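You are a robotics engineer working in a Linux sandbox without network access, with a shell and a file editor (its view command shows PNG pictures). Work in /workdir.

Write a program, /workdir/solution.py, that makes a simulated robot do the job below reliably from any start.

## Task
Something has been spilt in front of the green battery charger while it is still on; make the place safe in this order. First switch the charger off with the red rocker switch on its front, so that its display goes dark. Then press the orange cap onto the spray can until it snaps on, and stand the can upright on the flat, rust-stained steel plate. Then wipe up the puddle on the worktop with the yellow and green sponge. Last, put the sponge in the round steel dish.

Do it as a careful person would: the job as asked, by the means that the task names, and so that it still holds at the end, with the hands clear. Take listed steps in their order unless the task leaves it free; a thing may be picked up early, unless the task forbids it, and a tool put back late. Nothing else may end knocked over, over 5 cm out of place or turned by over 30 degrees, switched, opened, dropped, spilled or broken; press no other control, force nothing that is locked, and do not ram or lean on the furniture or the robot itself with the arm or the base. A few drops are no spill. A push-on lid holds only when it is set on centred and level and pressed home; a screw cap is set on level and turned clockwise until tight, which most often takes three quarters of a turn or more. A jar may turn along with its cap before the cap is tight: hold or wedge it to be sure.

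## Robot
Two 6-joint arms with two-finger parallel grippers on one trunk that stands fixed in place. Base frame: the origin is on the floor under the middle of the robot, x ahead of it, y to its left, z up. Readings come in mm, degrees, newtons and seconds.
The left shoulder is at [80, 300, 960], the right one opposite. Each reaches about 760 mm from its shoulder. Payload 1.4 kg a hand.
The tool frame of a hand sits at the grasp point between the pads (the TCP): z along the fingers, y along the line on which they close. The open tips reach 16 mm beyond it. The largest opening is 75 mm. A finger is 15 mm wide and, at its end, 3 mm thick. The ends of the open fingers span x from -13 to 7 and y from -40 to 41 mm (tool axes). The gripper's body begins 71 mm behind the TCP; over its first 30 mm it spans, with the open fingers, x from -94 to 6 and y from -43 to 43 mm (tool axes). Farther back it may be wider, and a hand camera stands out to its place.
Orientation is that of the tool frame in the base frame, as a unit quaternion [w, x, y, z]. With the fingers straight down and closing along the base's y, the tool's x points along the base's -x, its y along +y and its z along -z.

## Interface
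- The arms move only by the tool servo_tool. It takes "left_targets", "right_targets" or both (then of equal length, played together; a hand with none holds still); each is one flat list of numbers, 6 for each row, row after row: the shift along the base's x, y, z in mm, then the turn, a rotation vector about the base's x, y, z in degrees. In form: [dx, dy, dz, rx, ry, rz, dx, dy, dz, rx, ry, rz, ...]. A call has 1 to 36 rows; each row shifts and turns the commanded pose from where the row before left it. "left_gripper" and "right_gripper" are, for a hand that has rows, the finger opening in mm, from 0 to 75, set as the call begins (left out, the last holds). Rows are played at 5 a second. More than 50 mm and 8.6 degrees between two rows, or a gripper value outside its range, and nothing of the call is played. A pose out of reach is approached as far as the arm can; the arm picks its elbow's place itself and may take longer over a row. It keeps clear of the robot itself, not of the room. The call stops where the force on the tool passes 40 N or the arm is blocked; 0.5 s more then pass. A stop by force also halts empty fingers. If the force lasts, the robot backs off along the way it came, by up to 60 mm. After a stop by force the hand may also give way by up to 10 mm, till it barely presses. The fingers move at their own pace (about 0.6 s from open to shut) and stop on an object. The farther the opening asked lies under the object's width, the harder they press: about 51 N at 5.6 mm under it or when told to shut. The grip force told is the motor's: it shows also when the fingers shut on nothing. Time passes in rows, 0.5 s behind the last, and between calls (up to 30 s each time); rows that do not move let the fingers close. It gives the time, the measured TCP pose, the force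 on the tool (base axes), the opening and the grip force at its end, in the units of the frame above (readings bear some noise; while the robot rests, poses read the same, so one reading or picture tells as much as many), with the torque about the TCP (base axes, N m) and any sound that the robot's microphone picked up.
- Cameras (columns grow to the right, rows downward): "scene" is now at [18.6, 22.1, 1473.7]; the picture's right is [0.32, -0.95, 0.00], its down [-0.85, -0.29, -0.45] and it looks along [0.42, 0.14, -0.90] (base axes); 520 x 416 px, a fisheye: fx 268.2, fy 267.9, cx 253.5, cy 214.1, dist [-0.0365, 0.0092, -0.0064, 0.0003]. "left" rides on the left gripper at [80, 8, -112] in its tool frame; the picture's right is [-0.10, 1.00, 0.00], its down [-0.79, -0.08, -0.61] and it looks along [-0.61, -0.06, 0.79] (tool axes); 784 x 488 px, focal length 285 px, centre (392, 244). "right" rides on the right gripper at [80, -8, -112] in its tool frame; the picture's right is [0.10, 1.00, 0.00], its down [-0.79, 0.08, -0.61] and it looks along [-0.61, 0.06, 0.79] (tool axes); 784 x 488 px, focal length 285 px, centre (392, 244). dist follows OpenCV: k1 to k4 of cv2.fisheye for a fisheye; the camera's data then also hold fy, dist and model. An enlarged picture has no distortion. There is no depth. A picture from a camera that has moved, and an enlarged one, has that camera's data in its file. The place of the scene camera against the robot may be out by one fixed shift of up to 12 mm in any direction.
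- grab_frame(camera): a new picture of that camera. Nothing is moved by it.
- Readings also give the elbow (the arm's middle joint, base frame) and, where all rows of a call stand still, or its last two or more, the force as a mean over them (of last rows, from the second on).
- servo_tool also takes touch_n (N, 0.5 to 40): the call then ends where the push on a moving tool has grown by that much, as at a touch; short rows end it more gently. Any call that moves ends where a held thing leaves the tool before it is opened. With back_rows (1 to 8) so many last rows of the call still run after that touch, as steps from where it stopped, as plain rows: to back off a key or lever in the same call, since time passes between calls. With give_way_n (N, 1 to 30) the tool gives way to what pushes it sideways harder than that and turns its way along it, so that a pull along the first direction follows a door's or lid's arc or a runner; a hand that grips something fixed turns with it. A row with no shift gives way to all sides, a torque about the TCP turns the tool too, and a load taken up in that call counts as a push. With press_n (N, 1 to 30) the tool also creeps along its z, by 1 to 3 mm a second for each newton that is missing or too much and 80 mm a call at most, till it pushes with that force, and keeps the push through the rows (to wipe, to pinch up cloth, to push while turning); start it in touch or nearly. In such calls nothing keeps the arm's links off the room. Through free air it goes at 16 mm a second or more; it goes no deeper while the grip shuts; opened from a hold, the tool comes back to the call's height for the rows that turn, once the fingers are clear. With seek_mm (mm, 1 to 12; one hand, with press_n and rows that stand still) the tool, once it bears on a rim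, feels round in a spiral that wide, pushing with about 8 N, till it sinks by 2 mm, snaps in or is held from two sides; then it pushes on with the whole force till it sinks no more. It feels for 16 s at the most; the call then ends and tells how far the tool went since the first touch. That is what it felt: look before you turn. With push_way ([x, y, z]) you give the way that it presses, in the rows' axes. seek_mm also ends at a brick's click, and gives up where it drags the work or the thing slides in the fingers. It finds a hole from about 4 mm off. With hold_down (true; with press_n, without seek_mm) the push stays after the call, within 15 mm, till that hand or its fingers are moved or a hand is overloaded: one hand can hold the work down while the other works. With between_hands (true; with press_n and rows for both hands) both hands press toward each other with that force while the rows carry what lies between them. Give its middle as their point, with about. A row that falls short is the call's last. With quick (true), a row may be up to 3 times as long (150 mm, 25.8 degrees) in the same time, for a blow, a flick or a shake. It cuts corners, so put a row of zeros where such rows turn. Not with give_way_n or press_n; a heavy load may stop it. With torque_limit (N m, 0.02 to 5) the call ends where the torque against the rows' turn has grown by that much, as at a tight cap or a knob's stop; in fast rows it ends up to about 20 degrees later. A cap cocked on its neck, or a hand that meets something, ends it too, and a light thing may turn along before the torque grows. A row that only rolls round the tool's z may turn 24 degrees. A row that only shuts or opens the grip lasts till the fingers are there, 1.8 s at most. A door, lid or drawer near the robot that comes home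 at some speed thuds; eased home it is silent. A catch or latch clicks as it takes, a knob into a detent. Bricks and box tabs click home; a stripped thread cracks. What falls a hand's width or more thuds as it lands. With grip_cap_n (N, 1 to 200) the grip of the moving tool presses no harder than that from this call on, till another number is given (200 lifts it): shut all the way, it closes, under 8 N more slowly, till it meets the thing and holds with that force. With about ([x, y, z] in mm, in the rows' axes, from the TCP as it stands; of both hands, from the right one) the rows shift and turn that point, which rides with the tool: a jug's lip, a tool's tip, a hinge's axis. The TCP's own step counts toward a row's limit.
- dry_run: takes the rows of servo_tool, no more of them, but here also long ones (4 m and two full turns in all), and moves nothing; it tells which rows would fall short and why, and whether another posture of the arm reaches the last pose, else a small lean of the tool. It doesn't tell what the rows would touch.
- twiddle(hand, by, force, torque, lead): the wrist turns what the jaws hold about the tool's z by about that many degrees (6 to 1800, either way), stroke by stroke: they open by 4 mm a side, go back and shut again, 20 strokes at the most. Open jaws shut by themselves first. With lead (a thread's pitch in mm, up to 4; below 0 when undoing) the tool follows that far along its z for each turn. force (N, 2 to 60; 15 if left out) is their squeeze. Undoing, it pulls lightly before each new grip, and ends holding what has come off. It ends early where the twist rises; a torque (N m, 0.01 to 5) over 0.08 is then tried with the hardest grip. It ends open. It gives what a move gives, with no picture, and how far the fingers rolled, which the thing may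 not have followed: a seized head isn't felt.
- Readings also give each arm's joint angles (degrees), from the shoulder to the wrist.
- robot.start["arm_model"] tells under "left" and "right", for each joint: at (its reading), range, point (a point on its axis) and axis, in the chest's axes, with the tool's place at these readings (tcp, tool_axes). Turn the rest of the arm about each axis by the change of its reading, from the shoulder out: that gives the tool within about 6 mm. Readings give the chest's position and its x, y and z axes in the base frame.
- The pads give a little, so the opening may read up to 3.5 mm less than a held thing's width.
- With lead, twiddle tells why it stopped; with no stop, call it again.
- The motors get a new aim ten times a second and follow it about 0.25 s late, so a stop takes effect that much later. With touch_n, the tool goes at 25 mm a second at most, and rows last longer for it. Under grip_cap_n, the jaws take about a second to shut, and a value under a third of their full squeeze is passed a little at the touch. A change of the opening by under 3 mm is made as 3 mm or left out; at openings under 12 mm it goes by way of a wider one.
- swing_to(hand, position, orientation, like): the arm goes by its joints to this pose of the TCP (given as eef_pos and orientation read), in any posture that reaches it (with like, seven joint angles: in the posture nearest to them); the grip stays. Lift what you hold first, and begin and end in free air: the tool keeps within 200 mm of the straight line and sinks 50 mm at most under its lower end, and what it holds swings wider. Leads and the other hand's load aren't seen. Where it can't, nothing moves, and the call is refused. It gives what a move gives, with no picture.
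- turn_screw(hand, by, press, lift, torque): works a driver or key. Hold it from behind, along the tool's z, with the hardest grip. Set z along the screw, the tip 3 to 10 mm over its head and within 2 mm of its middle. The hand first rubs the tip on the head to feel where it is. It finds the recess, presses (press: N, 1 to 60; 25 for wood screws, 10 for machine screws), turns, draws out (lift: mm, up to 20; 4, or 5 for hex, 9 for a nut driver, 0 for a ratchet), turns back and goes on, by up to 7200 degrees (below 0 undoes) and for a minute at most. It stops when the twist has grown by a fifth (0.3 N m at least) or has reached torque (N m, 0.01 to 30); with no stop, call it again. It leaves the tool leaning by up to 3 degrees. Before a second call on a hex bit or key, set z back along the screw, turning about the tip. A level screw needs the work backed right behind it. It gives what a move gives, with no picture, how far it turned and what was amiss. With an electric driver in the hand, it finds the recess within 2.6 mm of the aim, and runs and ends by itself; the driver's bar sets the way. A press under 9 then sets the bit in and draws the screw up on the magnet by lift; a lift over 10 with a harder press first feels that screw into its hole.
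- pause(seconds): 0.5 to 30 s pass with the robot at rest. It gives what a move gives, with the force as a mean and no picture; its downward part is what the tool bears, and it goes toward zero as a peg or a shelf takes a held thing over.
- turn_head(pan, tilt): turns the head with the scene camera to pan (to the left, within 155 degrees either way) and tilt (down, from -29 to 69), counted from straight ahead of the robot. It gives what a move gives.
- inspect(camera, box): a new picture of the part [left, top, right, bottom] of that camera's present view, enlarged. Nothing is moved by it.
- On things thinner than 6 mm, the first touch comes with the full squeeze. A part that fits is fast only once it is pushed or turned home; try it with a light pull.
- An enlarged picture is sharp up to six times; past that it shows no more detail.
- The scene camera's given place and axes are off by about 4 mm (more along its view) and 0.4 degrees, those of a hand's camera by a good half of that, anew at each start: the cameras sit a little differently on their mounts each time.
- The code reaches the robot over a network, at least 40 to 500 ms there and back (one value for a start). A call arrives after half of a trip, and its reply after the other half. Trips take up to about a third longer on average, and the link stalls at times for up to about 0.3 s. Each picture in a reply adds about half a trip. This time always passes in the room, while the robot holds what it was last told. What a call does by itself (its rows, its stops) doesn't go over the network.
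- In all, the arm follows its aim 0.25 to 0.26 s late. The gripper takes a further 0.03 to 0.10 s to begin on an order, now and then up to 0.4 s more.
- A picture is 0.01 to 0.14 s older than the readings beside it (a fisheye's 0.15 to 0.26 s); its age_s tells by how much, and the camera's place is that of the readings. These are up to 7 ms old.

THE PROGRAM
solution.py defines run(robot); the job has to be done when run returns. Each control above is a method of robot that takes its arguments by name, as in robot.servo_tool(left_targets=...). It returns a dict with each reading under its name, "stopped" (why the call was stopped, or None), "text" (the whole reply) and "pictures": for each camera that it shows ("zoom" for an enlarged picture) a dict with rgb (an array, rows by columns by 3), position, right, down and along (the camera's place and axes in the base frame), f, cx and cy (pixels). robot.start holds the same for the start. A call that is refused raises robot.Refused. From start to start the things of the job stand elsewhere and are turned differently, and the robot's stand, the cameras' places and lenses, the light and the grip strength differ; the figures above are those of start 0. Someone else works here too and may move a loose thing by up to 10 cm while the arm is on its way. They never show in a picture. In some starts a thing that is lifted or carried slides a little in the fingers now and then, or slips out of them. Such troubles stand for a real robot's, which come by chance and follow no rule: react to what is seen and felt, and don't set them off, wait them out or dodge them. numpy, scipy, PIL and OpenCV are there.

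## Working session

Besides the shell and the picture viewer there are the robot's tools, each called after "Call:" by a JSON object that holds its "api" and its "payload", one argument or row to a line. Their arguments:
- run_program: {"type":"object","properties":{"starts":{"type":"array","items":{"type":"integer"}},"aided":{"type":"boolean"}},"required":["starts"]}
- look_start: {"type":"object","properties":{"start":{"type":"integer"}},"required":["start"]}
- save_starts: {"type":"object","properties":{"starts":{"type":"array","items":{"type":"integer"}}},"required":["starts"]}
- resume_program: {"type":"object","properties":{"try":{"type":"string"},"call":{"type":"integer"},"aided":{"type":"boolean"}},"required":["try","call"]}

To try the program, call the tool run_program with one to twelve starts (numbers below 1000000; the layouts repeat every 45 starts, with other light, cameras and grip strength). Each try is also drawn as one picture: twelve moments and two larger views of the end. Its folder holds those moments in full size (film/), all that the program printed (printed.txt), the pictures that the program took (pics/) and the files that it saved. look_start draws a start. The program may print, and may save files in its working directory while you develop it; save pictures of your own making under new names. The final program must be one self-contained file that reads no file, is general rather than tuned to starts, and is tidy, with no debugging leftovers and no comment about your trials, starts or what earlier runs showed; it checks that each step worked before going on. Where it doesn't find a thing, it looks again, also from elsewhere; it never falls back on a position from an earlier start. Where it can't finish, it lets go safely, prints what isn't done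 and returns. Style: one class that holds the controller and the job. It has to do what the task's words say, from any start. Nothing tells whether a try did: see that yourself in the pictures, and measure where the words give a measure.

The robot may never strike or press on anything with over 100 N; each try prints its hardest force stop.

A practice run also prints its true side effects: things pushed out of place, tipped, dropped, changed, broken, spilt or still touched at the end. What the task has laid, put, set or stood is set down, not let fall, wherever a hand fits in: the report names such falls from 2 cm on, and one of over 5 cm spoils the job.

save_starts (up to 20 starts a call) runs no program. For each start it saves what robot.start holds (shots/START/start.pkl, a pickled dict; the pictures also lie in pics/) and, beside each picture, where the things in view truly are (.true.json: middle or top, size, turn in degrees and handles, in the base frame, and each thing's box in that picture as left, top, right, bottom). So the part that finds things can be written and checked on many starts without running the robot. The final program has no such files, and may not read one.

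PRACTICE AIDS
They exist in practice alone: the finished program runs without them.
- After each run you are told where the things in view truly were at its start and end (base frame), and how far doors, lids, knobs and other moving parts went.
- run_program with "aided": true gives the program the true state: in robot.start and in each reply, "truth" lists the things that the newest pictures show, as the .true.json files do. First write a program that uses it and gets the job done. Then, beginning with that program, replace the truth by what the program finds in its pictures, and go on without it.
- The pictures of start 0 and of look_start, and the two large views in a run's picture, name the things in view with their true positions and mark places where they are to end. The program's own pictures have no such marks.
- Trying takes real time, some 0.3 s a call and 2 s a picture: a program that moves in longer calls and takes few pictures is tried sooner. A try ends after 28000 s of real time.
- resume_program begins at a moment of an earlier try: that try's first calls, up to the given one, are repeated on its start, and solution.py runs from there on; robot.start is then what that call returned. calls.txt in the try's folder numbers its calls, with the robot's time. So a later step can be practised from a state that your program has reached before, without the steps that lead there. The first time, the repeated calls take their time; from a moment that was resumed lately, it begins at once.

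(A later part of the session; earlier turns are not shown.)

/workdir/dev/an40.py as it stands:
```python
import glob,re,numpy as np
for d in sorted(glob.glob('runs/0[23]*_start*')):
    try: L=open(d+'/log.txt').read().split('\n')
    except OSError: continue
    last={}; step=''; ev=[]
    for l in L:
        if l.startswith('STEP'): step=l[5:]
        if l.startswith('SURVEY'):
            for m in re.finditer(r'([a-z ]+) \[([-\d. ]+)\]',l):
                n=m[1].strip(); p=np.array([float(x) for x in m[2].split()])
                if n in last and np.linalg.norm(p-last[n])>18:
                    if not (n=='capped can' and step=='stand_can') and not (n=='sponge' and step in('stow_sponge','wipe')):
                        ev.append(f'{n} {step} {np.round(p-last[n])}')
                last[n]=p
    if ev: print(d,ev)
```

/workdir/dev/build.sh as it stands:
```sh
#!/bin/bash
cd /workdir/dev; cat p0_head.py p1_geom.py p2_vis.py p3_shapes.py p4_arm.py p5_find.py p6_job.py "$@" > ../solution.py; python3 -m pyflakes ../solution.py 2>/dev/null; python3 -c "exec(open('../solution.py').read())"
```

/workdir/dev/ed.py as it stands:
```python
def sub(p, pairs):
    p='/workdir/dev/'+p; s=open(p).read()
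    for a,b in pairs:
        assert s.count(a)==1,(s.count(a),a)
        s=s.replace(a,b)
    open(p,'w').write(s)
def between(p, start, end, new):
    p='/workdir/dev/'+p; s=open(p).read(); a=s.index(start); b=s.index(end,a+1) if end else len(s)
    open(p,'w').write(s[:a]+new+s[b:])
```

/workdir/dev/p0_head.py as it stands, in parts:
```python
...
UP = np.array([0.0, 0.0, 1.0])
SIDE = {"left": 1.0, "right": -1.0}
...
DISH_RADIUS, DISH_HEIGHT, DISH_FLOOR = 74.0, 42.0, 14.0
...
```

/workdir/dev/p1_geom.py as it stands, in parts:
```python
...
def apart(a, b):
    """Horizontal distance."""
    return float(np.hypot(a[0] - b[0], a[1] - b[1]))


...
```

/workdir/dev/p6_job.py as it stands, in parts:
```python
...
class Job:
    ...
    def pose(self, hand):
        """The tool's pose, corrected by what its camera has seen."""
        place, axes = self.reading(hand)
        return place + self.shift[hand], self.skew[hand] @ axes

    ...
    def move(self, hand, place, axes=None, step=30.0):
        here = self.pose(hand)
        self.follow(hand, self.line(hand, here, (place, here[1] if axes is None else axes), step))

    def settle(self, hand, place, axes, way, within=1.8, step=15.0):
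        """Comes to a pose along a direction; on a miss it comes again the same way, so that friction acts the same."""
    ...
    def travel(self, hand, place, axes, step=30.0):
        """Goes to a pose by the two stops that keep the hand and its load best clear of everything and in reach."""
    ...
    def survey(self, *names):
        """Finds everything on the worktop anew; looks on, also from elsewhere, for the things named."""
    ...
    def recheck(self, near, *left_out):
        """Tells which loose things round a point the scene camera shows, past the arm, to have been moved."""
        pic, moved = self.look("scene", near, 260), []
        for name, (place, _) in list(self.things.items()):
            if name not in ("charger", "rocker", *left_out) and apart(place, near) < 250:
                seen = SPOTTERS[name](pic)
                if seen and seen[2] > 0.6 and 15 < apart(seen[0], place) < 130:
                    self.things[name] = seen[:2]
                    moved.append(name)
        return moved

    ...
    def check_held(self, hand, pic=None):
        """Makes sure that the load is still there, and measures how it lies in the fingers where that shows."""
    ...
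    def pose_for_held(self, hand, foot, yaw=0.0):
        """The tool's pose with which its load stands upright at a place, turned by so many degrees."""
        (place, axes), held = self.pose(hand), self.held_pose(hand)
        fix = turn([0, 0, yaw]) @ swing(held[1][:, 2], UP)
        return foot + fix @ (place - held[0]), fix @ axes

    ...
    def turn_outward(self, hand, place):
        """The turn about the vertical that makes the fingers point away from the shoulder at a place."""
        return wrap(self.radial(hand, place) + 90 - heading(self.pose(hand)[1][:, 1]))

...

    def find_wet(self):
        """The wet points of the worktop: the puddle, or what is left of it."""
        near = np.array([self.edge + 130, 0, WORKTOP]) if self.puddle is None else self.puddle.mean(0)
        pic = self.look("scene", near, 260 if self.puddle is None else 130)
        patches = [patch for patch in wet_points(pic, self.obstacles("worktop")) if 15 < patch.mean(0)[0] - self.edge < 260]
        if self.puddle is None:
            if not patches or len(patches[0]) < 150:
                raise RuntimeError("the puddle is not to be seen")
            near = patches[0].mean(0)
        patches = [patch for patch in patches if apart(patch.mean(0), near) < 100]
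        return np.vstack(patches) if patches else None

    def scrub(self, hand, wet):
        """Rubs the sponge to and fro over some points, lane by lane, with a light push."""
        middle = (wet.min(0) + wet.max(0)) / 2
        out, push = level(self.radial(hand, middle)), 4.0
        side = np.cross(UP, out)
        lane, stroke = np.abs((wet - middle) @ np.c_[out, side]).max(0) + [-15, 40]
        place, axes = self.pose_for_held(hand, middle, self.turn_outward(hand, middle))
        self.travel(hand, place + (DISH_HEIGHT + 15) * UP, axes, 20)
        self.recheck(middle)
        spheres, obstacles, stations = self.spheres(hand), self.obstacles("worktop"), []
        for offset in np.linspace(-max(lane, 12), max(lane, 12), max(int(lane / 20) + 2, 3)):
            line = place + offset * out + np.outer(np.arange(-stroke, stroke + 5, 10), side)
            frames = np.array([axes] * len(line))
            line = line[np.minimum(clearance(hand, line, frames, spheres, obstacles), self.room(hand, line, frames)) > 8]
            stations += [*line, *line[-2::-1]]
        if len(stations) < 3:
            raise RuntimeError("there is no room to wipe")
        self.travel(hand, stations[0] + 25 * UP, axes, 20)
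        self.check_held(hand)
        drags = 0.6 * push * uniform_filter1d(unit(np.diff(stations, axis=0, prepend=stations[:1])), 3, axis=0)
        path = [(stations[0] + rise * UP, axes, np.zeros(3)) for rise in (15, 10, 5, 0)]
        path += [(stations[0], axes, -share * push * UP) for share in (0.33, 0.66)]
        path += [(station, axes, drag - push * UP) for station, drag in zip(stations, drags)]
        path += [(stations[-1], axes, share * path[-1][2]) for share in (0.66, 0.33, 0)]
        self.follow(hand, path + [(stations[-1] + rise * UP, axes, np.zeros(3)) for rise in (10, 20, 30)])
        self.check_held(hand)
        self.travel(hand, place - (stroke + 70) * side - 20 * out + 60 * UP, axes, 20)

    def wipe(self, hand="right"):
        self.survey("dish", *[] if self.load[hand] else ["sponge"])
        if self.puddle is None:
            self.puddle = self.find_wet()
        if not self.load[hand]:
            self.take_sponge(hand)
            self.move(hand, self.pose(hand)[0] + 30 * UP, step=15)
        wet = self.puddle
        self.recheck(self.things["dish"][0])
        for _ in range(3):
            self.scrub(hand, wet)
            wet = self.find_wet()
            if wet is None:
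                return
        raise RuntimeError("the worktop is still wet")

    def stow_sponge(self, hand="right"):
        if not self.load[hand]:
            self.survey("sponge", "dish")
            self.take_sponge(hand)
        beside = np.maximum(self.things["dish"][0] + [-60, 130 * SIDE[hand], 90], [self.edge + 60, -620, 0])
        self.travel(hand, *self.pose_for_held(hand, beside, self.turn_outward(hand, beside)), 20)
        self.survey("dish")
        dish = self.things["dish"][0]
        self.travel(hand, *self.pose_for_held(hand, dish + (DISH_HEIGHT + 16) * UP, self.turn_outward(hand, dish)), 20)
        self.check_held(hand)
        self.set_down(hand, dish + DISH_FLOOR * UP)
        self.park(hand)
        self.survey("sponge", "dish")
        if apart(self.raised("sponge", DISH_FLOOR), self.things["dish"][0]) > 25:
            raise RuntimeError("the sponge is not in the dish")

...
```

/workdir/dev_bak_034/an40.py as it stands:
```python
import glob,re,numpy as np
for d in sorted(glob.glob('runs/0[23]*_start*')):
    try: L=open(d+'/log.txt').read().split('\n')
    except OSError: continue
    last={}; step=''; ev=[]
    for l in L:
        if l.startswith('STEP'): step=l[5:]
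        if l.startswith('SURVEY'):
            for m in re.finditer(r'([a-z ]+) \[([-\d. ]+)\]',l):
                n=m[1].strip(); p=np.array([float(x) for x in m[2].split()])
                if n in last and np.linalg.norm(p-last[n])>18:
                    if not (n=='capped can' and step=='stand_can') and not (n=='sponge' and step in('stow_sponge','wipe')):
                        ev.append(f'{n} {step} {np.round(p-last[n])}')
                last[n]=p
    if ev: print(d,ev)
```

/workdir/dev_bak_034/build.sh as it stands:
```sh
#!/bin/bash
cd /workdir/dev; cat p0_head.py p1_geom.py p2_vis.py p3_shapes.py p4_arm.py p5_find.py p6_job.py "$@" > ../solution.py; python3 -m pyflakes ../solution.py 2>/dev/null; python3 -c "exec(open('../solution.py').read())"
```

View /workdir/v/m1.png

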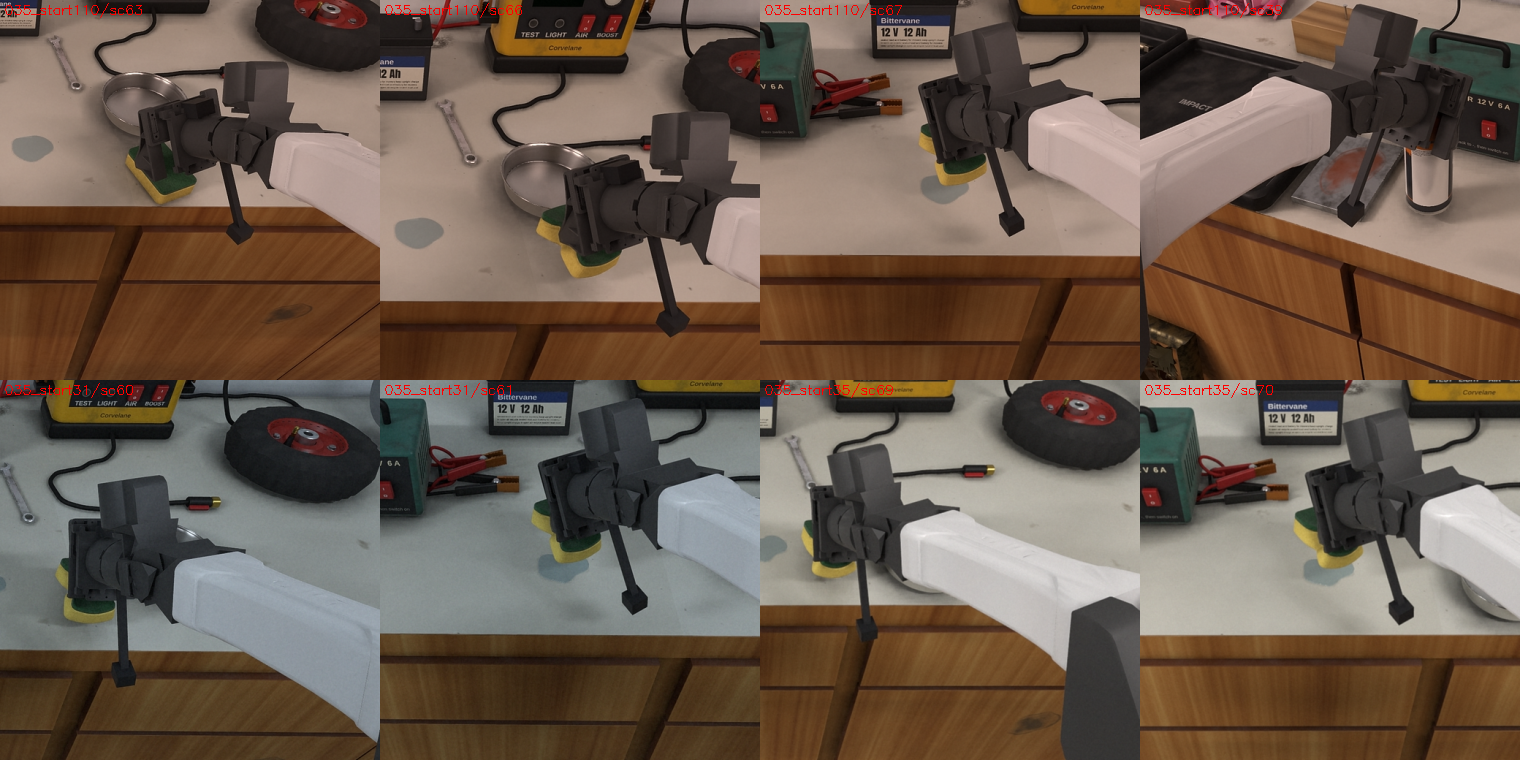

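```bash
cd /workdir && cat > /tmp/e3.py <<'E'
exec(open('/workdir/dev/ed.py').read())
sub('p6_job.py',[
('''        self.travel(hand, place + (DISH_HEIGHT + 15) * UP, axes, 20)
        self.recheck(middle)
''',''),
('''        self.travel(hand, stations[0] + 25 * UP, axes, 20)
        self.check_held(hand)
''','''        self.travel(hand, stations[0] + (DISH_HEIGHT + 12) * UP, axes, 20)
        self.settle(hand, stations[0] + 20 * UP, axes, -UP, 6)
        self.check_held(hand)
'''),
('''            self.move(hand, self.pose(hand)[0] + 30 * UP, step=15)
        wet = self.puddle
        self.recheck(self.things["dish"][0])
''','''            self.move(hand, self.pose(hand)[0] + 30 * UP, step=15)
            self.look_past_sponge(hand)
        wet = self.puddle
'''),
('''        beside = np.maximum(self.things["dish"][0] + [-60, 130 * SIDE[hand], 90], [self.edge + 60, -620, 0])
        self.travel(hand, *self.pose_for_held(hand, beside, self.turn_outward(hand, beside)), 20)
        self.survey("dish")
''','''        self.look_past_sponge(hand)
'''),
('''    def find_wet(self):''','''    def look_past_sponge(self, hand):
        """Holds the sponge aside, where the arm hides neither the dish nor the puddle, and finds the things anew."""
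        beside = np.maximum(self.things["dish"][0] + [-60, 130 * SIDE[hand], 90], [self.edge + 60, -620, 0])
        self.travel(hand, *self.pose_for_held(hand, beside, self.turn_outward(hand, beside)), 20)
        self.survey("dish")

    def find_wet(self):'''),
('seen[2] > 0.6 and 15 < apart(seen[0], place) < 130','seen[2] > 0.45 and 20 < apart(seen[0], place) < 130'),
])
E
python3 /tmp/e3.py && dev/build.sh dbg.py; grep -h "RECHECK" runs/035*/log.txt | grep -o "[a-z]*: [0-9]*mm [0-9.]*" | awk '{gsub("mm","",$2); if ($2>6) print}'
```

```text
plate: 73 0.36
plate: 7 0.53
```

Call:
{"api": "run_program", "payload": {
  "starts": [114,115,116,117,118,119,120,121,122,123,124,125]
}}

```text
start 114: the program ran to its end; ended at 288 s after 179 calls; force stops 0; side effects: none; picture: runs/036_start114/film.png
truly, at the start (base frame, mm): charger switch middle [669.0, 180.0, 979.0], turned to 12.0 degrees (shut -12.0, open 12.0); brake cleaner can middle [547.0, 240.0, 991.0], turned -57.0 degrees; steel plate middle [570.0, 365.0, 916.0], turned 0.0 degrees; sponge middle [517.0, -231.0, 926.0]; steel parts dish middle [660.0, -280.0, 931.0], turned -90.0 degrees; lid middle [550.0, 140.0, 933.0], turned -90.0 degrees; eighth drawer middle [660.0, -505.0, 757.0], slid to 0.0 (shut 0.0, open 420.0)
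truly, at the end (base frame, mm): charger switch middle [669.0, 180.0, 977.0], turned to -12.0 degrees (shut -12.0, open 12.0); brake cleaner can middle [575.0, 372.0, 1003.0], turned -43.0 degrees; steel plate middle [570.0, 365.0, 916.0], turned 0.0 degrees; sponge middle [663.0, -283.0, 940.0]; steel parts dish middle [660.0, -280.0, 931.0], turned -90.0 degrees; lid middle [575.0, 372.0, 1075.0], turned -95.0 degrees; socket case lid middle [621.0, 634.0, 920.0], turned to -0.0 degrees (shut 180.0, open 0.0)
truly, parts that move: charger switch turns from -12 (shut) to 12 (open) degrees: 12 at the start, -12 to 12 on the way, -12 at the end; eighth drawer slides from 0 (shut) to 420 (open) mm: 0 at the start, 0 to 0 on the way, 0 at the end; socket case lid turns from 180 (shut) to 0 (open) degrees: -0 at the start, -0 to -0 on the way, -0 at the end; seventh drawer slides from 0 (shut) to 420 (open) mm: 0 at the start, 0 to 0 on the way, 0 at the end; nail slides from 0 (shut) to 32 (open) mm: 0 at the start, 0 to 0 on the way, 0 at the end; sixth drawer slides from 0 (shut) to 420 (open) mm: 0 at the start, 0 to 0 on the way, 0 at the end; air switch turns from -12 (shut) to 12 (open) degrees: -12 at the start, -12 to -12 on the way, -12 at the end; boost switch turns from -12 (shut) to 12 (open) degrees: -12 at the start, -12 to -12 on the way, -12 at the end
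The job is done.

start 115: the program ran to its end; ended at 258 s after 176 calls; force stops 0; side effects: none; picture: runs/036_start115/film.png
truly, at the start (base frame, mm): charger switch middle [619.0, 180.0, 979.0], turned to 12.0 degrees (shut -12.0, open 12.0); brake cleaner can middle [552.0, 255.0, 991.0], turned -11.0 degrees; steel plate middle [520.0, 365.0, 916.0], turned 0.0 degrees; sponge middle [456.0, -256.0, 926.0]; steel parts dish middle [610.0, -280.0, 931.0], turned -90.0 degrees; lid middle [500.0, 140.0, 933.0], turned -90.0 degrees; eighth drawer middle [610.0, -505.0, 757.0], slid to 0.0 (shut 0.0, open 420.0)
truly, at the end (base frame, mm): charger switch middle [619.0, 180.0, 977.0], turned to -11.9 degrees (shut -12.0, open 12.0); brake cleaner can middle [534.0, 370.0, 1003.0], turned 11.0 degrees; steel plate middle [520.0, 365.0, 916.0], turned 0.0 degrees; sponge middle [617.0, -285.0, 940.0]; steel parts dish middle [610.0, -280.0, 931.0], turned -90.0 degrees; lid middle [534.0, 370.0, 1075.0], turned -50.0 degrees; socket case lid middle [571.0, 634.0, 920.0], turned to -0.0 degrees (shut 180.0, open 0.0)
truly, parts that move: charger switch turns from -12 (shut) to 12 (open) degrees: 12 at the start, -11.9 to 12 on the way, -11.9 at the end; eighth drawer slides from 0 (shut) to 420 (open) mm: 0 at the start, 0 to 0 on the way, 0 at the end; socket case lid turns from 180 (shut) to 0 (open) degrees: -0 at the start, -0 to -0 on the way, -0 at the end; seventh drawer slides from 0 (shut) to 420 (open) mm: 0 at the start, 0 to 0 on the way, 0 at the end; nail slides from 0 (shut) to 32 (open) mm: 0 at the start, 0 to 0 on the way, 0 at the end; sixth drawer slides from 0 (shut) to 420 (open) mm: 0 at the start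, 0 to 0 on the way, 0 at the end; air switch turns from -12 (shut) to 12 (open) degrees: -12 at the start, -12 to -12 on the way, -12 at the end; boost switch turns from -12 (shut) to 12 (open) degrees: -12 at the start, -12 to -12 on the way, -12 at the end
The job is done.

start 116: the program ran to its end; ended at 291 s after 173 calls; force stops 0; side effects: none; picture: runs/036_start116/film.png
truly, at the start (base frame, mm): charger switch middle [619.0, 180.0, 979.0], turned to 12.0 degrees (shut -12.0, open 12.0); brake cleaner can middle [540.0, 258.0, 991.0], turned 161.0 degrees; steel plate middle [488.0, 379.0, 916.0], turned -1.0 degrees; sponge middle [533.0, -220.0, 926.0]; steel parts dish middle [606.0, -357.0, 931.0], turned -88.0 degrees; lid middle [500.0, 140.0, 933.0], turned -90.0 degrees; eighth drawer middle [610.0, -505.0, 757.0], slid to 0.0 (shut 0.0, open 420.0); battery charger middle [700.0, 240.0, 997.0], turned -90.0 degrees; seventh drawer middle [610.0, 49.0, 757.0], slid to 0.0 (shut 0.0, open 420.0); red charger lead middle [717.0, 187.0, 921.0]; socket case lid middle [571.0, 634.0, 920.0], turned to -0.0 degrees (shut 180.0, open 0.0); black charger lead middle [730.0, 236.0, 915.0]; sixth drawer middle [610.0, 580.0, 757.0], slid to 0.0 (shut 0.0, open 420.0)
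truly, at the end (base frame, mm): charger switch middle [619.0, 180.0, 977.0], turned to -12.0 degrees (shut -12.0, open 12.0); brake cleaner can middle [492.0, 393.0, 1003.0], turned 179.0 degrees; steel plate middle [488.0, 379.0, 916.0], turned -1.0 degrees; sponge middle [608.0, -358.0, 940.0]; steel parts dish middle [606.0, -357.0, 931.0], turned -88.0 degrees; lid middle [492.0, 393.0, 1075.0], turned -58.0 degrees; socket case lid middle [571.0, 634.0, 920.0], turned to -0.0 degrees (shut 180.0, open 0.0)
truly, parts that move: charger switch turns from -12 (shut) to 12 (open) degrees: 12 at the start, -12 to 12 on the way, -12 at the end; eighth drawer slides from 0 (shut) to 420 (open) mm: 0 at the start, 0 to 0 on the way, 0 at the end; seventh drawer slides from 0 (shut) to 420 (open) mm: 0 at the start, 0 to 0 on the way, 0 at the end; socket case lid turns from 180 (shut) to 0 (open) degrees: -0 at the start, -0 to -0 on the way, -0 at the end; sixth drawer slides from 0 (shut) to 420 (open) mm: 0 at the start, 0 to 0 on the way, 0 at the end; nail slides from 0 (shut) to 32 (open) mm: 0 at the start, 0 to 0 on the way, 0 at the end; test button slides from 0 (shut) to 2 (open) mm: -0 at the start, -0 to -0 on the way, -0 at the end; boost switch turns from -12 (shut) to 12 (open) degrees: -12 at the start, -12 to -12 on the way, -12 at the end
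The job is done.

start 117: the program ran to its end; ended at 340 s after 211 calls; force stops 0; side effects: none; picture: runs/036_start117/film.png
truly, at the start (base frame, mm): charger switch middle [719.0, 180.0, 979.0], turned to 12.0 degrees (shut -12.0, open 12.0); brake cleaner can middle [652.0, 247.0, 991.0], turned -121.0 degrees; steel plate middle [620.0, 365.0, 916.0], turned 0.0 degrees; sponge middle [695.0, -236.0, 926.0]; steel parts dish middle [675.0, -390.0, 931.0], turned -100.0 degrees; lid middle [600.0, 140.0, 933.0], turned -90.0 degrees; eighth drawer middle [710.0, -505.0, 757.0], slid to 0.0 (shut 0.0, open 420.0); battery charger middle [800.0, 240.0, 997.0], turned -90.0 degrees; seventh drawer middle [710.0, 49.0, 757.0], slid to 0.0 (shut 0.0, open 420.0); socket case lid middle [671.0, 634.0, 920.0], turned to -0.0 degrees (shut 180.0, open 0.0); red charger lead middle [817.0, 187.0, 921.0]; black charger lead middle [830.0, 236.0, 915.0]; sixth drawer middle [710.0, 580.0, 757.0], slid to 0.0 (shut 0.0, open 420.0)
truly, at the end (base frame, mm): charger switch middle [719.0, 180.0, 977.0], turned to -12.0 degrees (shut -12.0, open 12.0); brake cleaner can middle [618.0, 363.0, 1003.0], turned -109.0 degrees; steel plate middle [620.0, 365.0, 916.0], turned 0.0 degrees; sponge middle [682.0, -392.0, 940.0]; steel parts dish middle [675.0, -390.0, 931.0], turned -100.0 degrees; lid middle [618.0, 363.0, 1075.0], turned -68.0 degrees
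truly, parts that move: charger switch turns from -12 (shut) to 12 (open) degrees: 12 at the start, -12 to 12 on the way, -12 at the end; eighth drawer slides from 0 (shut) to 420 (open) mm: 0 at the start, 0 to 0 on the way, 0 at the end; seventh drawer slides from 0 (shut) to 420 (open) mm: 0 at the start, 0 to 0 on the way, 0 at the end; socket case lid turns from 180 (shut) to 0 (open) degrees: -0 at the start, -0 to -0 on the way, -0 at the end; sixth drawer slides from 0 (shut) to 420 (open) mm: 0 at the start, 0 to 0 on the way, 0 at the end; nail slides from 0 (shut) to 32 (open) mm: 0 at the start, 0 to 0 on the way, 0 at the end; test button slides from 0 (shut) to 2 (open) mm: -0 at the start, -0 to -0 on the way, -0 at the end; light button slides from 0 (shut) to 2 (open) mm: -0 at the start, -0 to -0 on the way, -0 at the end
The job is done.

start 118: the program ran to its end; ended at 270 s after 181 calls; force stops 0; side effects: none; picture: runs/036_start118/film.png
truly, at the start (base frame, mm): charger switch middle [669.0, 230.0, 979.0], turned to 12.0 degrees (shut -12.0, open 12.0); brake cleaner can middle [602.0, 285.0, 991.0], turned -82.0 degrees; steel plate middle [526.0, 415.0, 916.0], turned -9.0 degrees; sponge middle [636.0, -168.0, 926.0]; steel parts dish middle [613.0, -311.0, 931.0], turned -86.0 degrees; lid middle [550.0, 190.0, 933.0], turned -90.0 degrees; eighth drawer middle [660.0, -455.0, 757.0], slid to 0.0 (shut 0.0, open 420.0); seventh drawer middle [660.0, 99.0, 757.0], slid to 0.0 (shut 0.0, open 420.0); battery charger middle [750.0, 290.0, 997.0], turned -90.0 degrees; red charger lead middle [767.0, 237.0, 921.0]; black charger lead middle [780.0, 286.0, 915.0]; air chuck middle [775.0, -442.0, 919.0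], turned -180.0 degrees; black charger clamp middle [755.0, 83.0, 919.0], turned 180.0 degrees; red charger clamp middle [785.0, 102.0, 937.0], turned -167.0 degrees; sixth drawer middle [660.0, 630.0, 757.0], slid to 0.0 (shut 0.0, open 420.0); air hose middle [841.0, -275.0, 916.0]
truly, at the end (base frame, mm): charger switch middle [669.0, 230.0, 977.0], turned to -11.9 degrees (shut -12.0, open 12.0); brake cleaner can middle [512.0, 417.0, 1003.0], turned -66.0 degrees; steel plate middle [526.0, 415.0, 916.0], turned -9.0 degrees; sponge middle [621.0, -312.0, 940.0]; steel parts dish middle [613.0, -311.0, 931.0], turned -86.0 degrees; lid middle [512.0, 417.0, 1075.0], turned -65.0 degrees
truly, parts that move: charger switch turns from -12 (shut) to 12 (open) degrees: 12 at the start, -11.9 to 12 on the way, -11.9 at the end; eighth drawer slides from 0 (shut) to 420 (open) mm: 0 at the start, 0 to 0 on the way, 0 at the end; seventh drawer slides from 0 (shut) to 420 (open) mm: 0 at the start, 0 to 0 on the way, 0 at the end; sixth drawer slides from 0 (shut) to 420 (open) mm: 0 at the start, 0 to 0 on the way, 0 at the end; socket case lid turns from 180 (shut) to 0 (open) degrees: -0 at the start, -0 to -0 on the way, -0 at the end; nail slides from 0 (shut) to 32 (open) mm: 0 at the start, 0 to 0 on the way, 0 at the end; test button slides from 0 (shut) to 2 (open) mm: -0 at the start, -0 to -0 on the way, -0 at the end; light button slides from 0 (shut) to 2 (open) mm: -0 at the start, -0 to -0 on the way, -0 at the end
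The job is done.

start 119: the program ran to its end; ended at 296 s after 213 calls; force stops 0; side effects: none; picture: runs/036_start119/film.png
truly, at the start (base frame, mm): charger switch middle [669.0, 180.0, 979.0], turned to 12.0 degrees (shut -12.0, open 12.0); brake cleaner can middle [592.0, 223.0, 991.0], turned -178.0 degrees; steel plate middle [570.0, 365.0, 916.0], turned 0.0 degrees; sponge middle [505.0, -302.0, 926.0]; steel parts dish middle [660.0, -280.0, 931.0], turned -90.0 degrees; lid middle [550.0, 140.0, 933.0], turned -90.0 degrees; battery charger middle [750.0, 240.0, 997.0], turned -90.0 degrees; seventh drawer middle [660.0, 49.0, 757.0], slid to 0.0 (shut 0.0, open 420.0); red charger lead middle [767.0, 187.0, 921.0]; socket case lid middle [621.0, 634.0, 920.0], turned to -0.0 degrees (shut 180.0, open 0.0); sixth drawer middle [660.0, 580.0, 757.0], slid to 0.0 (shut 0.0, open 420.0); eighth drawer middle [660.0, -505.0, 757.0], slid to 0.0 (shut 0.0, open 420.0); black charger clamp middle [755.0, 33.0, 919.0], turned 180.0 degrees
truly, at the end (base frame, mm): charger switch middle [669.0, 180.0, 977.0], turned to -12.0 degrees (shut -12.0, open 12.0); brake cleaner can middle [575.0, 370.0, 1003.0], turned -157.0 degrees; steel plate middle [570.0, 365.0, 916.0], turned 0.0 degrees; sponge middle [669.0, -278.0, 940.0]; steel parts dish middle [660.0, -280.0, 931.0], turned -90.0 degrees; lid middle [575.0, 370.0, 1075.0], turned -88.0 degrees; socket case lid middle [621.0, 634.0, 920.0], turned to -0.0 degrees (shut 180.0, open 0.0)
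truly, parts that move: charger switch turns from -12 (shut) to 12 (open) degrees: 12 at the start, -12 to 12 on the way, -12 at the end; seventh drawer slides from 0 (shut) to 420 (open) mm: 0 at the start, 0 to 0 on the way, 0 at the end; socket case lid turns from 180 (shut) to 0 (open) degrees: -0 at the start, -0 to -0 on the way, -0 at the end; sixth drawer slides from 0 (shut) to 420 (open) mm: 0 at the start, 0 to 0 on the way, 0 at the end; eighth drawer slides from 0 (shut) to 420 (open) mm: 0 at the start, 0 to 0 on the way, 0 at the end; nail slides from 0 (shut) to 32 (open) mm: 0 at the start, 0 to 0 on the way, 0 at the end; air switch turns from -12 (shut) to 12 (open) degrees: -12 at the start, -12 to -12 on the way, -12 at the end; boost switch turns from -12 (shut) to 12 (open) degrees: -12 at the start, -12 to -12 on the way, -12 at the end
Trouble: the left arm was stopped (stopped in row 5 (left hand): the held thing left the tool; the commanded pose is now the measured one).
The job is done.

start 120: the program ran to its end; ended at 275 s after 177 calls; force stops 0; side effects: none; picture: runs/036_start120/film.png
truly, at the start (base frame, mm): charger switch middle [669.0, 180.0, 979.0], turned to 12.0 degrees (shut -12.0, open 12.0); brake cleaner can middle [588.0, 236.0, 991.0], turned 153.0 degrees; steel plate middle [550.0, 369.0, 916.0], turned -5.0 degrees; sponge middle [519.0, -221.0, 926.0]; steel parts dish middle [660.0, -280.0, 931.0], turned -90.0 degrees; lid middle [550.0, 140.0, 933.0], turned -90.0 degrees; battery charger middle [750.0, 240.0, 997.0], turned -90.0 degrees; seventh drawer middle [660.0, 49.0, 757.0], slid to 0.0 (shut 0.0, open 420.0); red charger lead middle [767.0, 187.0, 921.0]; socket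 case lid middle [621.0, 634.0, 920.0], turned to -0.0 degrees (shut 180.0, open 0.0); sixth drawer middle [660.0, 580.0, 757.0], slid to 0.0 (shut 0.0, open 420.0); eighth drawer middle [660.0, -505.0, 757.0], slid to 0.0 (shut 0.0, open 420.0); black charger clamp middle [755.0, 33.0, 919.0], turned 180.0 degrees
truly, at the end (base frame, mm): charger switch middle [669.0, 180.0, 977.0], turned to -12.0 degrees (shut -12.0, open 12.0); brake cleaner can middle [557.0, 369.0, 1003.0], turned 167.0 degrees; steel plate middle [550.0, 369.0, 916.0], turned -5.0 degrees; sponge middle [665.0, -277.0, 940.0]; steel parts dish middle [660.0, -280.0, 931.0], turned -90.0 degrees; lid middle [557.0, 369.0, 1075.0], turned -73.0 degrees; socket case lid middle [621.0, 634.0, 920.0], turned to -0.0 degrees (shut 180.0, open 0.0)
truly, parts that move: charger switch turns from -12 (shut) to 12 (open) degrees: 12 at the start, -12 to 12 on the way, -12 at the end; seventh drawer slides from 0 (shut) to 420 (open) mm: 0 at the start, 0 to 0 on the way, 0 at the end; socket case lid turns from 180 (shut) to 0 (open) degrees: -0 at the start, -0 to -0 on the way, -0 at the end; sixth drawer slides from 0 (shut) to 420 (open) mm: 0 at the start, 0 to 0 on the way, 0 at the end; eighth drawer slides from 0 (shut) to 420 (open) mm: 0 at the start, 0 to 0 on the way, 0 at the end; nail slides from 0 (shut) to 32 (open) mm: 0 at the start, 0 to 0 on the way, 0 at the end; air switch turns from -12 (shut) to 12 (open) degrees: -12 at the start, -12 to -12 on the way, -12 at the end; boost switch turns from -12 (shut) to 12 (open) degrees: -12 at the start, -12 to -12 on the way, -12 at the end
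The job is done.

start 121: the program ran to its end; ended at 321 s after 175 calls; force stops 0; side effects: none; picture: runs/036_start121/film.png
truly, at the start (base frame, mm): charger switch middle [669.0, 180.0, 979.0], turned to 12.0 degrees (shut -12.0, open 12.0); brake cleaner can middle [507.0, 239.0, 991.0], turned 121.0 degrees; steel plate middle [570.0, 365.0, 916.0], turned 0.0 degrees; sponge middle [530.0, -220.0, 926.0]; steel parts dish middle [615.0, -363.0, 931.0], turned -160.0 degrees; lid middle [550.0, 140.0, 933.0], turned -90.0 degrees; eighth drawer middle [660.0, -505.0, 757.0], slid to 0.0 (shut 0.0, open 420.0); seventh drawer middle [660.0, 49.0, 757.0], slid to 0.0 (shut 0.0, open 420.0)
truly, at the end (base frame, mm): charger switch middle [669.0, 180.0, 977.0], turned to -12.0 degrees (shut -12.0, open 12.0); brake cleaner can middle [569.0, 358.0, 1003.0], turned 138.0 degrees; steel plate middle [570.0, 365.0, 916.0], turned 0.0 degrees; sponge middle [615.0, -353.0, 940.0]; steel parts dish middle [615.0, -363.0, 931.0], turned -160.0 degrees; lid middle [569.0, 358.0, 1075.0], turned -116.0 degrees; socket case lid middle [621.0, 634.0, 920.0], turned to -0.0 degrees (shut 180.0, open 0.0)
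truly, parts that move: charger switch turns from -12 (shut) to 12 (open) degrees: 12 at the start, -12 to 12 on the way, -12 at the end; eighth drawer slides from 0 (shut) to 420 (open) mm: 0 at the start, 0 to 0 on the way, 0 at the end; seventh drawer slides from 0 (shut) to 420 (open) mm: 0 at the start, 0 to 0 on the way, 0 at the end; socket case lid turns from 180 (shut) to 0 (open) degrees: -0 at the start, -0 to -0 on the way, -0 at the end; nail slides from 0 (shut) to 32 (open) mm: 0 at the start, 0 to 0 on the way, 0 at the end; sixth drawer slides from 0 (shut) to 420 (open) mm: 0 at the start, 0 to 0 on the way, 0 at the end; boost switch turns from -12 (shut) to 12 (open) degrees: -12 at the start, -12 to -12 on the way, -12 at the end; air switch turns from -12 (shut) to 12 (open) degrees: -12 at the start, -12 to -12 on the way, -12 at the end
The job is done.

start 122: the program ran to its end; ended at 252 s after 178 calls; force stops 0; side effects: none; picture: runs/036_start122/film.png
truly, at the start (base frame, mm): charger switch middle [669.0, 180.0, 979.0], turned to 12.0 degrees (shut -12.0, open 12.0); brake cleaner can middle [510.0, 221.0, 991.0], turned 178.0 degrees; steel plate middle [560.0, 339.0, 916.0], turned 1.0 degrees; sponge middle [611.0, -200.0, 926.0]; steel parts dish middle [625.0, -403.0, 931.0], turned -52.0 degrees; lid middle [550.0, 140.0, 933.0], turned -90.0 degrees; eighth drawer middle [660.0, -505.0, 757.0], slid to 0.0 (shut 0.0, open 420.0); air chuck middle [775.0, -492.0, 919.0], turned -180.0 degrees; 13 mm wrench middle [816.0, -160.0, 914.0], turned 10.0 degrees; air hose middle [841.0, -325.0, 916.0]
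truly, at the end (base frame, mm): charger switch middle [669.0, 180.0, 977.0], turned to -12.0 degrees (shut -12.0, open 12.0); brake cleaner can middle [559.0, 339.0, 1003.0], turned -170.0 degrees; steel plate middle [560.0, 339.0, 916.0], turned 1.0 degrees; sponge middle [633.0, -406.0, 940.0]; steel parts dish middle [625.0, -403.0, 931.0], turned -51.0 degrees; lid middle [559.0, 339.0, 1075.0], turned -142.0 degrees; socket case lid middle [621.0, 634.0, 920.0], turned to -0.0 degrees (shut 180.0, open 0.0)
truly, parts that move: charger switch turns from -12 (shut) to 12 (open) degrees: 12 at the start, -12 to 12 on the way, -12 at the end; eighth drawer slides from 0 (shut) to 420 (open) mm: 0 at the start, 0 to 0 on the way, 0 at the end; socket case lid turns from 180 (shut) to 0 (open) degrees: -0 at the start, -0 to -0 on the way, -0 at the end; seventh drawer slides from 0 (shut) to 420 (open) mm: 0 at the start, 0 to 0 on the way, 0 at the end; nail slides from 0 (shut) to 32 (open) mm: 0 at the start, 0 to 0 on the way, 0 at the end; sixth drawer slides from 0 (shut) to 420 (open) mm: 0 at the start, 0 to 0 on the way, 0 at the end; test button slides from 0 (shut) to 2 (open) mm: -0 at the start, -0 to -0 on the way, -0 at the end; light button slides from 0 (shut) to 2 (open) mm: -0 at the start, -0 to -0 on the way, -0 at the end
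The job is done.

start 123: the program ran to its end; ended at 318 s after 203 calls; force stops 0; side effects: none; picture: runs/036_start123/film.png
truly, at the start (base frame, mm): charger switch middle [619.0, 180.0, 979.0], turned to 12.0 degrees (shut -12.0, open 12.0); brake cleaner can middle [562.0, 241.0, 991.0], turned 15.0 degrees; steel plate middle [520.0, 365.0, 916.0], turned 0.0 degrees; sponge middle [485.0, -329.0, 926.0]; steel parts dish middle [610.0, -280.0, 931.0], turned -90.0 degrees; lid middle [500.0, 140.0, 933.0], turned -90.0 degrees; eighth drawer middle [610.0, -505.0, 757.0], slid to 0.0 (shut 0.0, open 420.0); battery charger middle [700.0, 240.0, 997.0], turned -90.0 degrees; seventh drawer middle [610.0, 49.0, 757.0], slid to 0.0 (shut 0.0, open 420.0); socket case lid middle [571.0, 634.0, 920.0], turned to -0.0 degrees (shut 180.0, open 0.0); red charger lead middle [717.0, 187.0, 921.0]; black charger lead middle [730.0, 236.0, 915.0]; sixth drawer middle [610.0, 580.0, 757.0], slid to 0.0 (shut 0.0, open 420.0)
truly, at the end (base frame, mm): charger switch middle [619.0, 180.0, 977.0], turned to -11.9 degrees (shut -12.0, open 12.0); brake cleaner can middle [530.0, 373.0, 1003.0], turned 30.0 degrees; steel plate middle [520.0, 365.0, 916.0], turned 0.0 degrees; sponge middle [609.0, -279.0, 940.0]; steel parts dish middle [610.0, -280.0, 931.0], turned -90.0 degrees; lid middle [530.0, 373.0, 1075.0], turned -62.0 degrees; socket case lid middle [571.0, 634.0, 920.0], turned to -0.0 degrees (shut 180.0, open 0.0)
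truly, parts that move: charger switch turns from -12 (shut) to 12 (open) degrees: 12 at the start, -12 to 12 on the way, -11.9 at the end; eighth drawer slides from 0 (shut) to 420 (open) mm: 0 at the start, 0 to 0 on the way, 0 at the end; seventh drawer slides from 0 (shut) to 420 (open) mm: 0 at the start, 0 to 0 on the way, 0 at the end; socket case lid turns from 180 (shut) to 0 (open) degrees: -0 at the start, -0 to -0 on the way, -0 at the end; sixth drawer slides from 0 (shut) to 420 (open) mm: 0 at the start, 0 to 0 on the way, 0 at the end; nail slides from 0 (shut) to 32 (open) mm: 0 at the start, 0 to 0 on the way, 0 at the end; air switch turns from -12 (shut) to 12 (open) degrees: -12 at the start, -12 to -12 on the way, -12 at the end; boost switch turns from -12 (shut) to 12 (open) degrees: -12 at the start, -12 to -12 on the way, -12 at the end
The job is done.

start 124: the program ran to its end; ended at 255 s after 184 calls; force stops 0; side effects: none; picture: runs/036_start124/film.png
truly, at the start (base frame, mm): charger switch middle [669.0, 180.0, 979.0], turned to 12.0 degrees (shut -12.0, open 12.0); brake cleaner can middle [576.0, 246.0, 991.0], turned -78.0 degrees; steel plate middle [570.0, 365.0, 916.0], turned 0.0 degrees; sponge middle [502.0, -238.0, 926.0]; steel parts dish middle [650.0, -357.0, 931.0], turned -86.0 degrees; lid middle [550.0, 140.0, 933.0], turned -90.0 degrees; battery charger middle [750.0, 240.0, 997.0], turned -90.0 degrees; seventh drawer middle [660.0, 49.0, 757.0], slid to 0.0 (shut 0.0, open 420.0); red charger lead middle [767.0, 187.0, 921.0]; black charger lead middle [780.0, 236.0, 915.0]; socket case lid middle [621.0, 634.0, 920.0], turned to -0.0 degrees (shut 180.0, open 0.0); sixth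 drawer middle [660.0, 580.0, 757.0], slid to 0.0 (shut 0.0, open 420.0); eighth drawer middle [660.0, -505.0, 757.0], slid to 0.0 (shut 0.0, open 420.0); black charger clamp middle [755.0, 33.0, 919.0], turned 180.0 degrees
truly, at the end (base frame, mm): charger switch middle [669.0, 180.0, 977.0], turned to -12.0 degrees (shut -12.0, open 12.0); brake cleaner can middle [579.0, 370.0, 1003.0], turned -66.0 degrees; steel plate middle [570.0, 365.0, 916.0], turned 0.0 degrees; sponge middle [656.0, -360.0, 940.0]; steel parts dish middle [650.0, -357.0, 931.0], turned -86.0 degrees; lid middle [579.0, 370.0, 1075.0], turned -72.0 degrees; socket case lid middle [621.0, 634.0, 920.0], turned to -0.0 degrees (shut 180.0, open 0.0)
truly, parts that move: charger switch turns from -12 (shut) to 12 (open) degrees: 12 at the start, -12 to 12 on the way, -12 at the end; seventh drawer slides from 0 (shut) to 420 (open) mm: 0 at the start, 0 to 0 on the way, 0 at the end; socket case lid turns from 180 (shut) to 0 (open) degrees: -0 at the start, -0 to -0 on the way, -0 at the end; sixth drawer slides from 0 (shut) to 420 (open) mm: 0 at the start, 0 to 0 on the way, 0 at the end; eighth drawer slides from 0 (shut) to 420 (open) mm: 0 at the start, 0 to 0 on the way, 0 at the end; nail slides from 0 (shut) to 32 (open) mm: 0 at the start, 0 to 0 on the way, 0 at the end; boost switch turns from -12 (shut) to 12 (open) degrees: -12 at the start, -12 to -12 on the way, -12 at the end; air switch turns from -12 (shut) to 12 (open) degrees: -12 at the start, -12 to -12 on the way, -12 at the end
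The job is done.

start 125: the program ran to its end; ended at 350 s after 231 calls; force stops 0; side effects: none; picture: runs/036_start125/film.png
truly, at the start (base frame, mm): charger switch middle [719.0, 230.0, 979.0], turned to 12.0 degrees (shut -12.0, open 12.0); brake cleaner can middle [667.0, 284.0, 991.0], turned -125.0 degrees; steel plate middle [620.0, 415.0, 916.0], turned 0.0 degrees; sponge middle [544.0, -125.0, 926.0]; steel parts dish middle [590.0, -281.0, 931.0], turned 162.0 degrees; lid middle [600.0, 190.0, 933.0], turned -90.0 degrees; eighth drawer middle [710.0, -455.0, 757.0], slid to 0.0 (shut 0.0, open 420.0); seventh drawer middle [710.0, 99.0, 757.0], slid to 0.0 (shut 0.0, open 420.0); battery charger middle [800.0, 290.0, 997.0], turned -90.0 degrees; red charger lead middle [817.0, 237.0, 921.0]; black charger lead middle [830.0, 286.0, 915.0]
truly, at the end (base frame, mm): charger switch middle [719.0, 230.0, 977.0], turned to -12.0 degrees (shut -12.0, open 12.0); brake cleaner can middle [622.0, 415.0, 1003.0], turned -113.0 degrees; steel plate middle [620.0, 415.0, 916.0], turned 0.0 degrees; sponge middle [593.0, -280.0, 940.0]; steel parts dish middle [590.0, -281.0, 931.0], turned 162.0 degrees; lid middle [622.0, 415.0, 1075.0], turned -69.0 degrees
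truly, parts that move: charger switch turns from -12 (shut) to 12 (open) degrees: 12 at the start, -12 to 12 on the way, -12 at the end; eighth drawer slides from 0 (shut) to 420 (open) mm: 0 at the start, 0 to 0 on the way, 0 at the end; seventh drawer slides from 0 (shut) to 420 (open) mm: 0 at the start, 0 to 0 on the way, 0 at the end; socket case lid turns from 180 (shut) to 0 (open) degrees: -0 at the start, -0 to -0 on the way, -0 at the end; nail slides from 0 (shut) to 32 (open) mm: 0 at the start, 0 to 0 on the way, 0 at the end; sixth drawer slides from 0 (shut) to 420 (open) mm: 0 at the start, 0 to 0 on the way, 0 at the end; test button slides from 0 (shut) to 2 (open) mm: -0 at the start, -0 to -0 on the way, -0 at the end; light button slides from 0 (shut) to 2 (open) mm: -0 at the start, -0 to -0 on the way, -0 at the end
Trouble: the sponge has slipped out of the fingers.
The job is done.
```

```bash
cd /workdir && grep -n -B8 -A22 TROUBLE runs/036_start119/log.txt | cut -c1-200; echo; grep -n -B14 -A14 TROUBLE runs/036_start125/log.txt | cut -c1-200;  grep -h MOVED runs/036*/log.txt; python3 dev/an40.py | grep 036
```

```text
85-t135 stand_can/carry_can n2 [-2.2 0.3 7.] > [592.5 255.3 1078.3] op64 g54 SETTLE x2 w5 miss [-1.1 0.3 1.8 0.2 -0.3 -0.2] bias [ 3. -1.6 14.6]
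86-fit39_cappedcan stand_can/carry_can d [-0. -0.1 0.4] rot [-0.1 0. -0.1] share 0.83
87-t137 stand_can/carry_can n4 [-0.8 27.3 -0.1] > [592.6 279.4 1085.] op64 g52
88-t138 stand_can/carry_can n2 [-3.5 4. -9.2] > [592.2 280.9 1084.6] op64 g53
89-t139 stand_can/carry_can n2 [-0.3 2.8 -6.4] > [592.2 282.5 1084.2] op64 g53 SETTLE x3 w5 miss [-1.6 0.7 -4.1 0.2 0.9 0.2] bias [-0.3 3.8 6. ]
90-fit40_cappedcan stand_can/carry_can d [5.5 -0.9 -26.2] rot [-0.1 0. -1.1] share 0.58
91-STOP stopped in row 5 (left hand): the held thing left the tool; the comman
92-t142 carry_can/set_down n5 [4.8 -2.6 15.9] > [596.9 284.2 1110.] op0 g38 SETTLE x2 w3.5 miss [ -2.1 -2.6 -20.6 -0.1  2.7 -0.6] bias [-0.3 3.8 6. ]
93:TROUBLE stand_can RuntimeError('the left arm was stopped (stopped in row 5 (left hand): the held thing left the tool; the commanded pose is now the measured one)')
94-STEP regroup
95-t144 regroup/grip n5 [0. 0. 0.] > [596.9 284.4 1110.1] op75 g0
96-t148 park/travel n16 [-359. 237.4 4.5] > [238.9 523.6 1114.5] op75 g0 SETTLE x1 w9 miss [ 1.1 -3.6 -4.5 0.2 0.1 -0.7] bias [-0.3 3.8 6. ]
97-t150 regroup/grip n5 [0. 0. 0.] > [240.7 -521.9 1113.3] op75 g0
98-STEP stand_can
99-SURVEY sc43 466.0 charger [734.9 248.3] 0; capped can [583.1 275.7] -0; plate [580.5 377.3] -0; sponge [513. -303.5] 24; dish [672. -283.] 0;
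100-t154 take_can/grip n5 [0. 0. 0.] > [234.9 517.8 1124.9] op75 g0
101-t158 take_can/travel n13 [252.5 -229.6 -92.6] > [484.3 289.1 1030.7] op75 g0 SETTLE x1 w9 miss [-0.8 -4.7 -6.7 -0.2 0.4 -1.1] bias [-0.3 3.8 6. ]
102-RECHECK sc44 sight/recheck plate: unseen;
103-fit45_cappedcan take_can/sight d [-5. -3.2 13.5] rot [-0.5 -0.3 -0.5] share 0.86 shift [ 4.9  3.4 -12.9] skew [0.5 0.3 0. ]
104-t161 stand_can/take_can n6 [40.2 -7.8 9.9] > [531.8 283.9 1030.7] op75 g0
105-t162 stand_can/take_can n5 [1.6 -3.4 -3.8] > [530.5 280.8 1024.2] op75 g0 SETTLE x2 w3 miss [ 0.8 -0.6 -0.2 0.1 0.1 -0.3] bias [-0.7 0.5 0. ]
106-RECHECK sc46 sight/recheck plate: 8mm 0.41;
107-fit47_cappedcan take_can/sight d [-1.1 -2.3 -1.8] rot [0. -0. 0.2] share 0.79 shift [ 6.  5.7 -11.1] skew [ 0.5 0.3 -0. ]
108-t165 stand_can/take_can n7 [48.6 -5.5 -4.4] > [582.1 275.9 1025.] op75 g0 SETTLE x1 w2.2 miss [ 1. -0.2 -1. -0.1 0.3 -0.4] bias [-0.7 0.5 0. ]
109-t167 take_up/grip n5 [0. 0. 0.] > [582.6 275.5 1025.3] op65 g53
110-t168 stand_can/take_can n2 [5.5 -0.8 16.7] > [582.5 275.2 1026.2] op65 g53
111-t170 stand_can/take_can n6 [-0.6 0. 27.] > [578.3 275.4 1044.9] op65 g53
112-t171 stand_can/take_can n3 [6.2 0.1 10.] > [582.2 276.2 1050.6] op65 g54 SETTLE x2 w5 miss [ 0.4 -0.7 1.7 -0.2 -0.4 -0.1] bias [3.1 0.6 6.7]
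113-RECHECK sc48 stand_can/recheck plate: 0mm 0.64;
114-fit49_cappedcan stand_can/carry_can d [1.8 0.3 -2.4] rot [0. -0. -0.2] share 0.62
115-t173 stand_can/carry_can n4 [-5.8 33.1 0.1] > [580.7 307.1 1044.5] op65 g53

104-RECHECK sc52 sight/recheck dish: unseen;
105-fit53_sponge grasp_sponge/sight d [-7.8 8.5 1.9] rot [-0.9 0.9 0.8] share 0.78 shift [ 6.4 -10.  -2.3] skew [ 1. -0.9 0. ]
106-t178 take_sponge/grasp_sponge n6 [13.2 -14.2 -36.] > [553.6 -158.3 964.7] op75 g0 SETTLE x1 w4 miss [ 3.3 -0.5 -1.1 -0.9 0.3 -0.3] bias [0. 0. 0.]
107-RECHECK sc54 sight/recheck dish: unseen;
108-fit55_sponge grasp_sponge/sight d [1.2 -2.7 -0.6] rot [-0.3 -0.1 -0.8] share 0.93 shift [ 5.3 -7.6 -1.8] skew [ 1.3 -0.7 -0. ]
109-t181 take_sponge/grasp_sponge n4 [0.7 -2.5 -0.5] > [553.2 -158.2 968.] op75 g0
110-t182 take_sponge/grasp_sponge n4 [3. -0.6 -4.] > [556.6 -159.2 958.6] op75 g0
111-t184 take_sponge/grasp_sponge n5 [-0.3 0.5 4.5] > [555.7 -159.9 959.2] op75 g0
112-t186 take_sponge/grasp_sponge n5 [0.6 1.3 3.9] > [556.1 -158.5 965.8] op75 g0 SETTLE x4 w1.8 miss [ 0.4 -0.4 -2.2 -0.1 0.1 -0. ] bias [3.9 0.2 2.4]
113-RECHECK sc56 sight/recheck dish: unseen;
114-fit57_sponge grasp_sponge/sight d [0.1 0.7 -0.1] rot [0. -0.1 0.3] share 0.90 shift [ 5.4 -8.2 -1.7] skew [ 1.2 -0.6 -0. ]
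115-t188 take_sponge/grasp_sponge n6 [0.2 0.1 -30.1] > [556.2 -160.3 938.] op75 g0
116-t190 take_up/grip n5 [0. 0. 0.] > [556.8 -161.9 939.5] op45 g4
117-t191 take_sponge/grasp_sponge n3 [-0.2 -3.2 26.1] > [555.5 -163.7 959.1] op44 g2
118:TROUBLE wipe RuntimeError('the sponge has slipped out of the fingers')
119-STEP regroup
120-t193 regroup/grip n5 [0. 0. 0.] > [240.4 519.8 1109.3] op75 g0
121-t195 regroup/grip n5 [0. 0. 0.] > [555.6 -163.7 959.8] op75 g0
122-t200 park/travel n18 [-317.4 -355.9 147.8] > [239.3 -521.4 1109.] op75 g0 SETTLE x1 w9 miss [0.7 1.4 1. 0.5 0. 0. ] bias [3.9 0.2 2.4]
123-STEP wipe
124-SURVEY sc61 518.0 sponge [555.4 -132.8] 99; charger [810.4 284.1] -1; capped can [641.1 417.4] -0; plate [630. 410.3] 0; dish [598.5 -290.5] 0;
125-t208 grasp_sponge/grip n5 [0. 0. 0.] > [234. -513.1 1111.2] op75 g0
126-t212 grasp_sponge/travel n18 [308.2 376.3 -108.6] > [539.6 -135.6 1008.1] op75 g0 SETTLE x1 w9 miss [ 3. -0.4 -2.7 0.2 -0.  0.1] bias [3.9 0.2 2.4]
127-RECHECK sc62 sight/recheck dish: unseen;
128-fit63_sponge grasp_sponge/sight d [-7.6 8.2 1.9] rot [-1. 0.8 0.8] share 0.72 shift [ 6.3 -9.8 -2.3] skew [ 1. -0.8 0. ]
129-t215 take_sponge/grasp_sponge n6 [13.1 -14.6 -36.] > [559.5 -157.8 963.1] op75 g0 SETTLE x1 w4 miss [ 1.  0.3 1.1 -0. -0. -0.1] bias [3.9 0.2 2.4]
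130-RECHECK sc64 sight/recheck dish: unseen;
131-fit65_sponge grasp_sponge/sight d [1.1 -1.9 -0.6] rot [-0.2 -0.1 -0.6] share 0.94 shift [ 5.2 -8.1 -1.7] skew [ 1.2 -0.7 -0. ]
132-t217 take_sponge/grasp_sponge n4 [0.8 -1.7 -0.5] > [558.8 -157.8 965.3] op75 g0 SETTLE x1 w1.8 miss [ 1.4 0.2 -1.1 -0.  0.2 0.1] bias [3.9 0.2 2.4]
runs/036_start119 ['charger stand_can [-24.   0.]', 'charger stand_can [24. -0.]']
```

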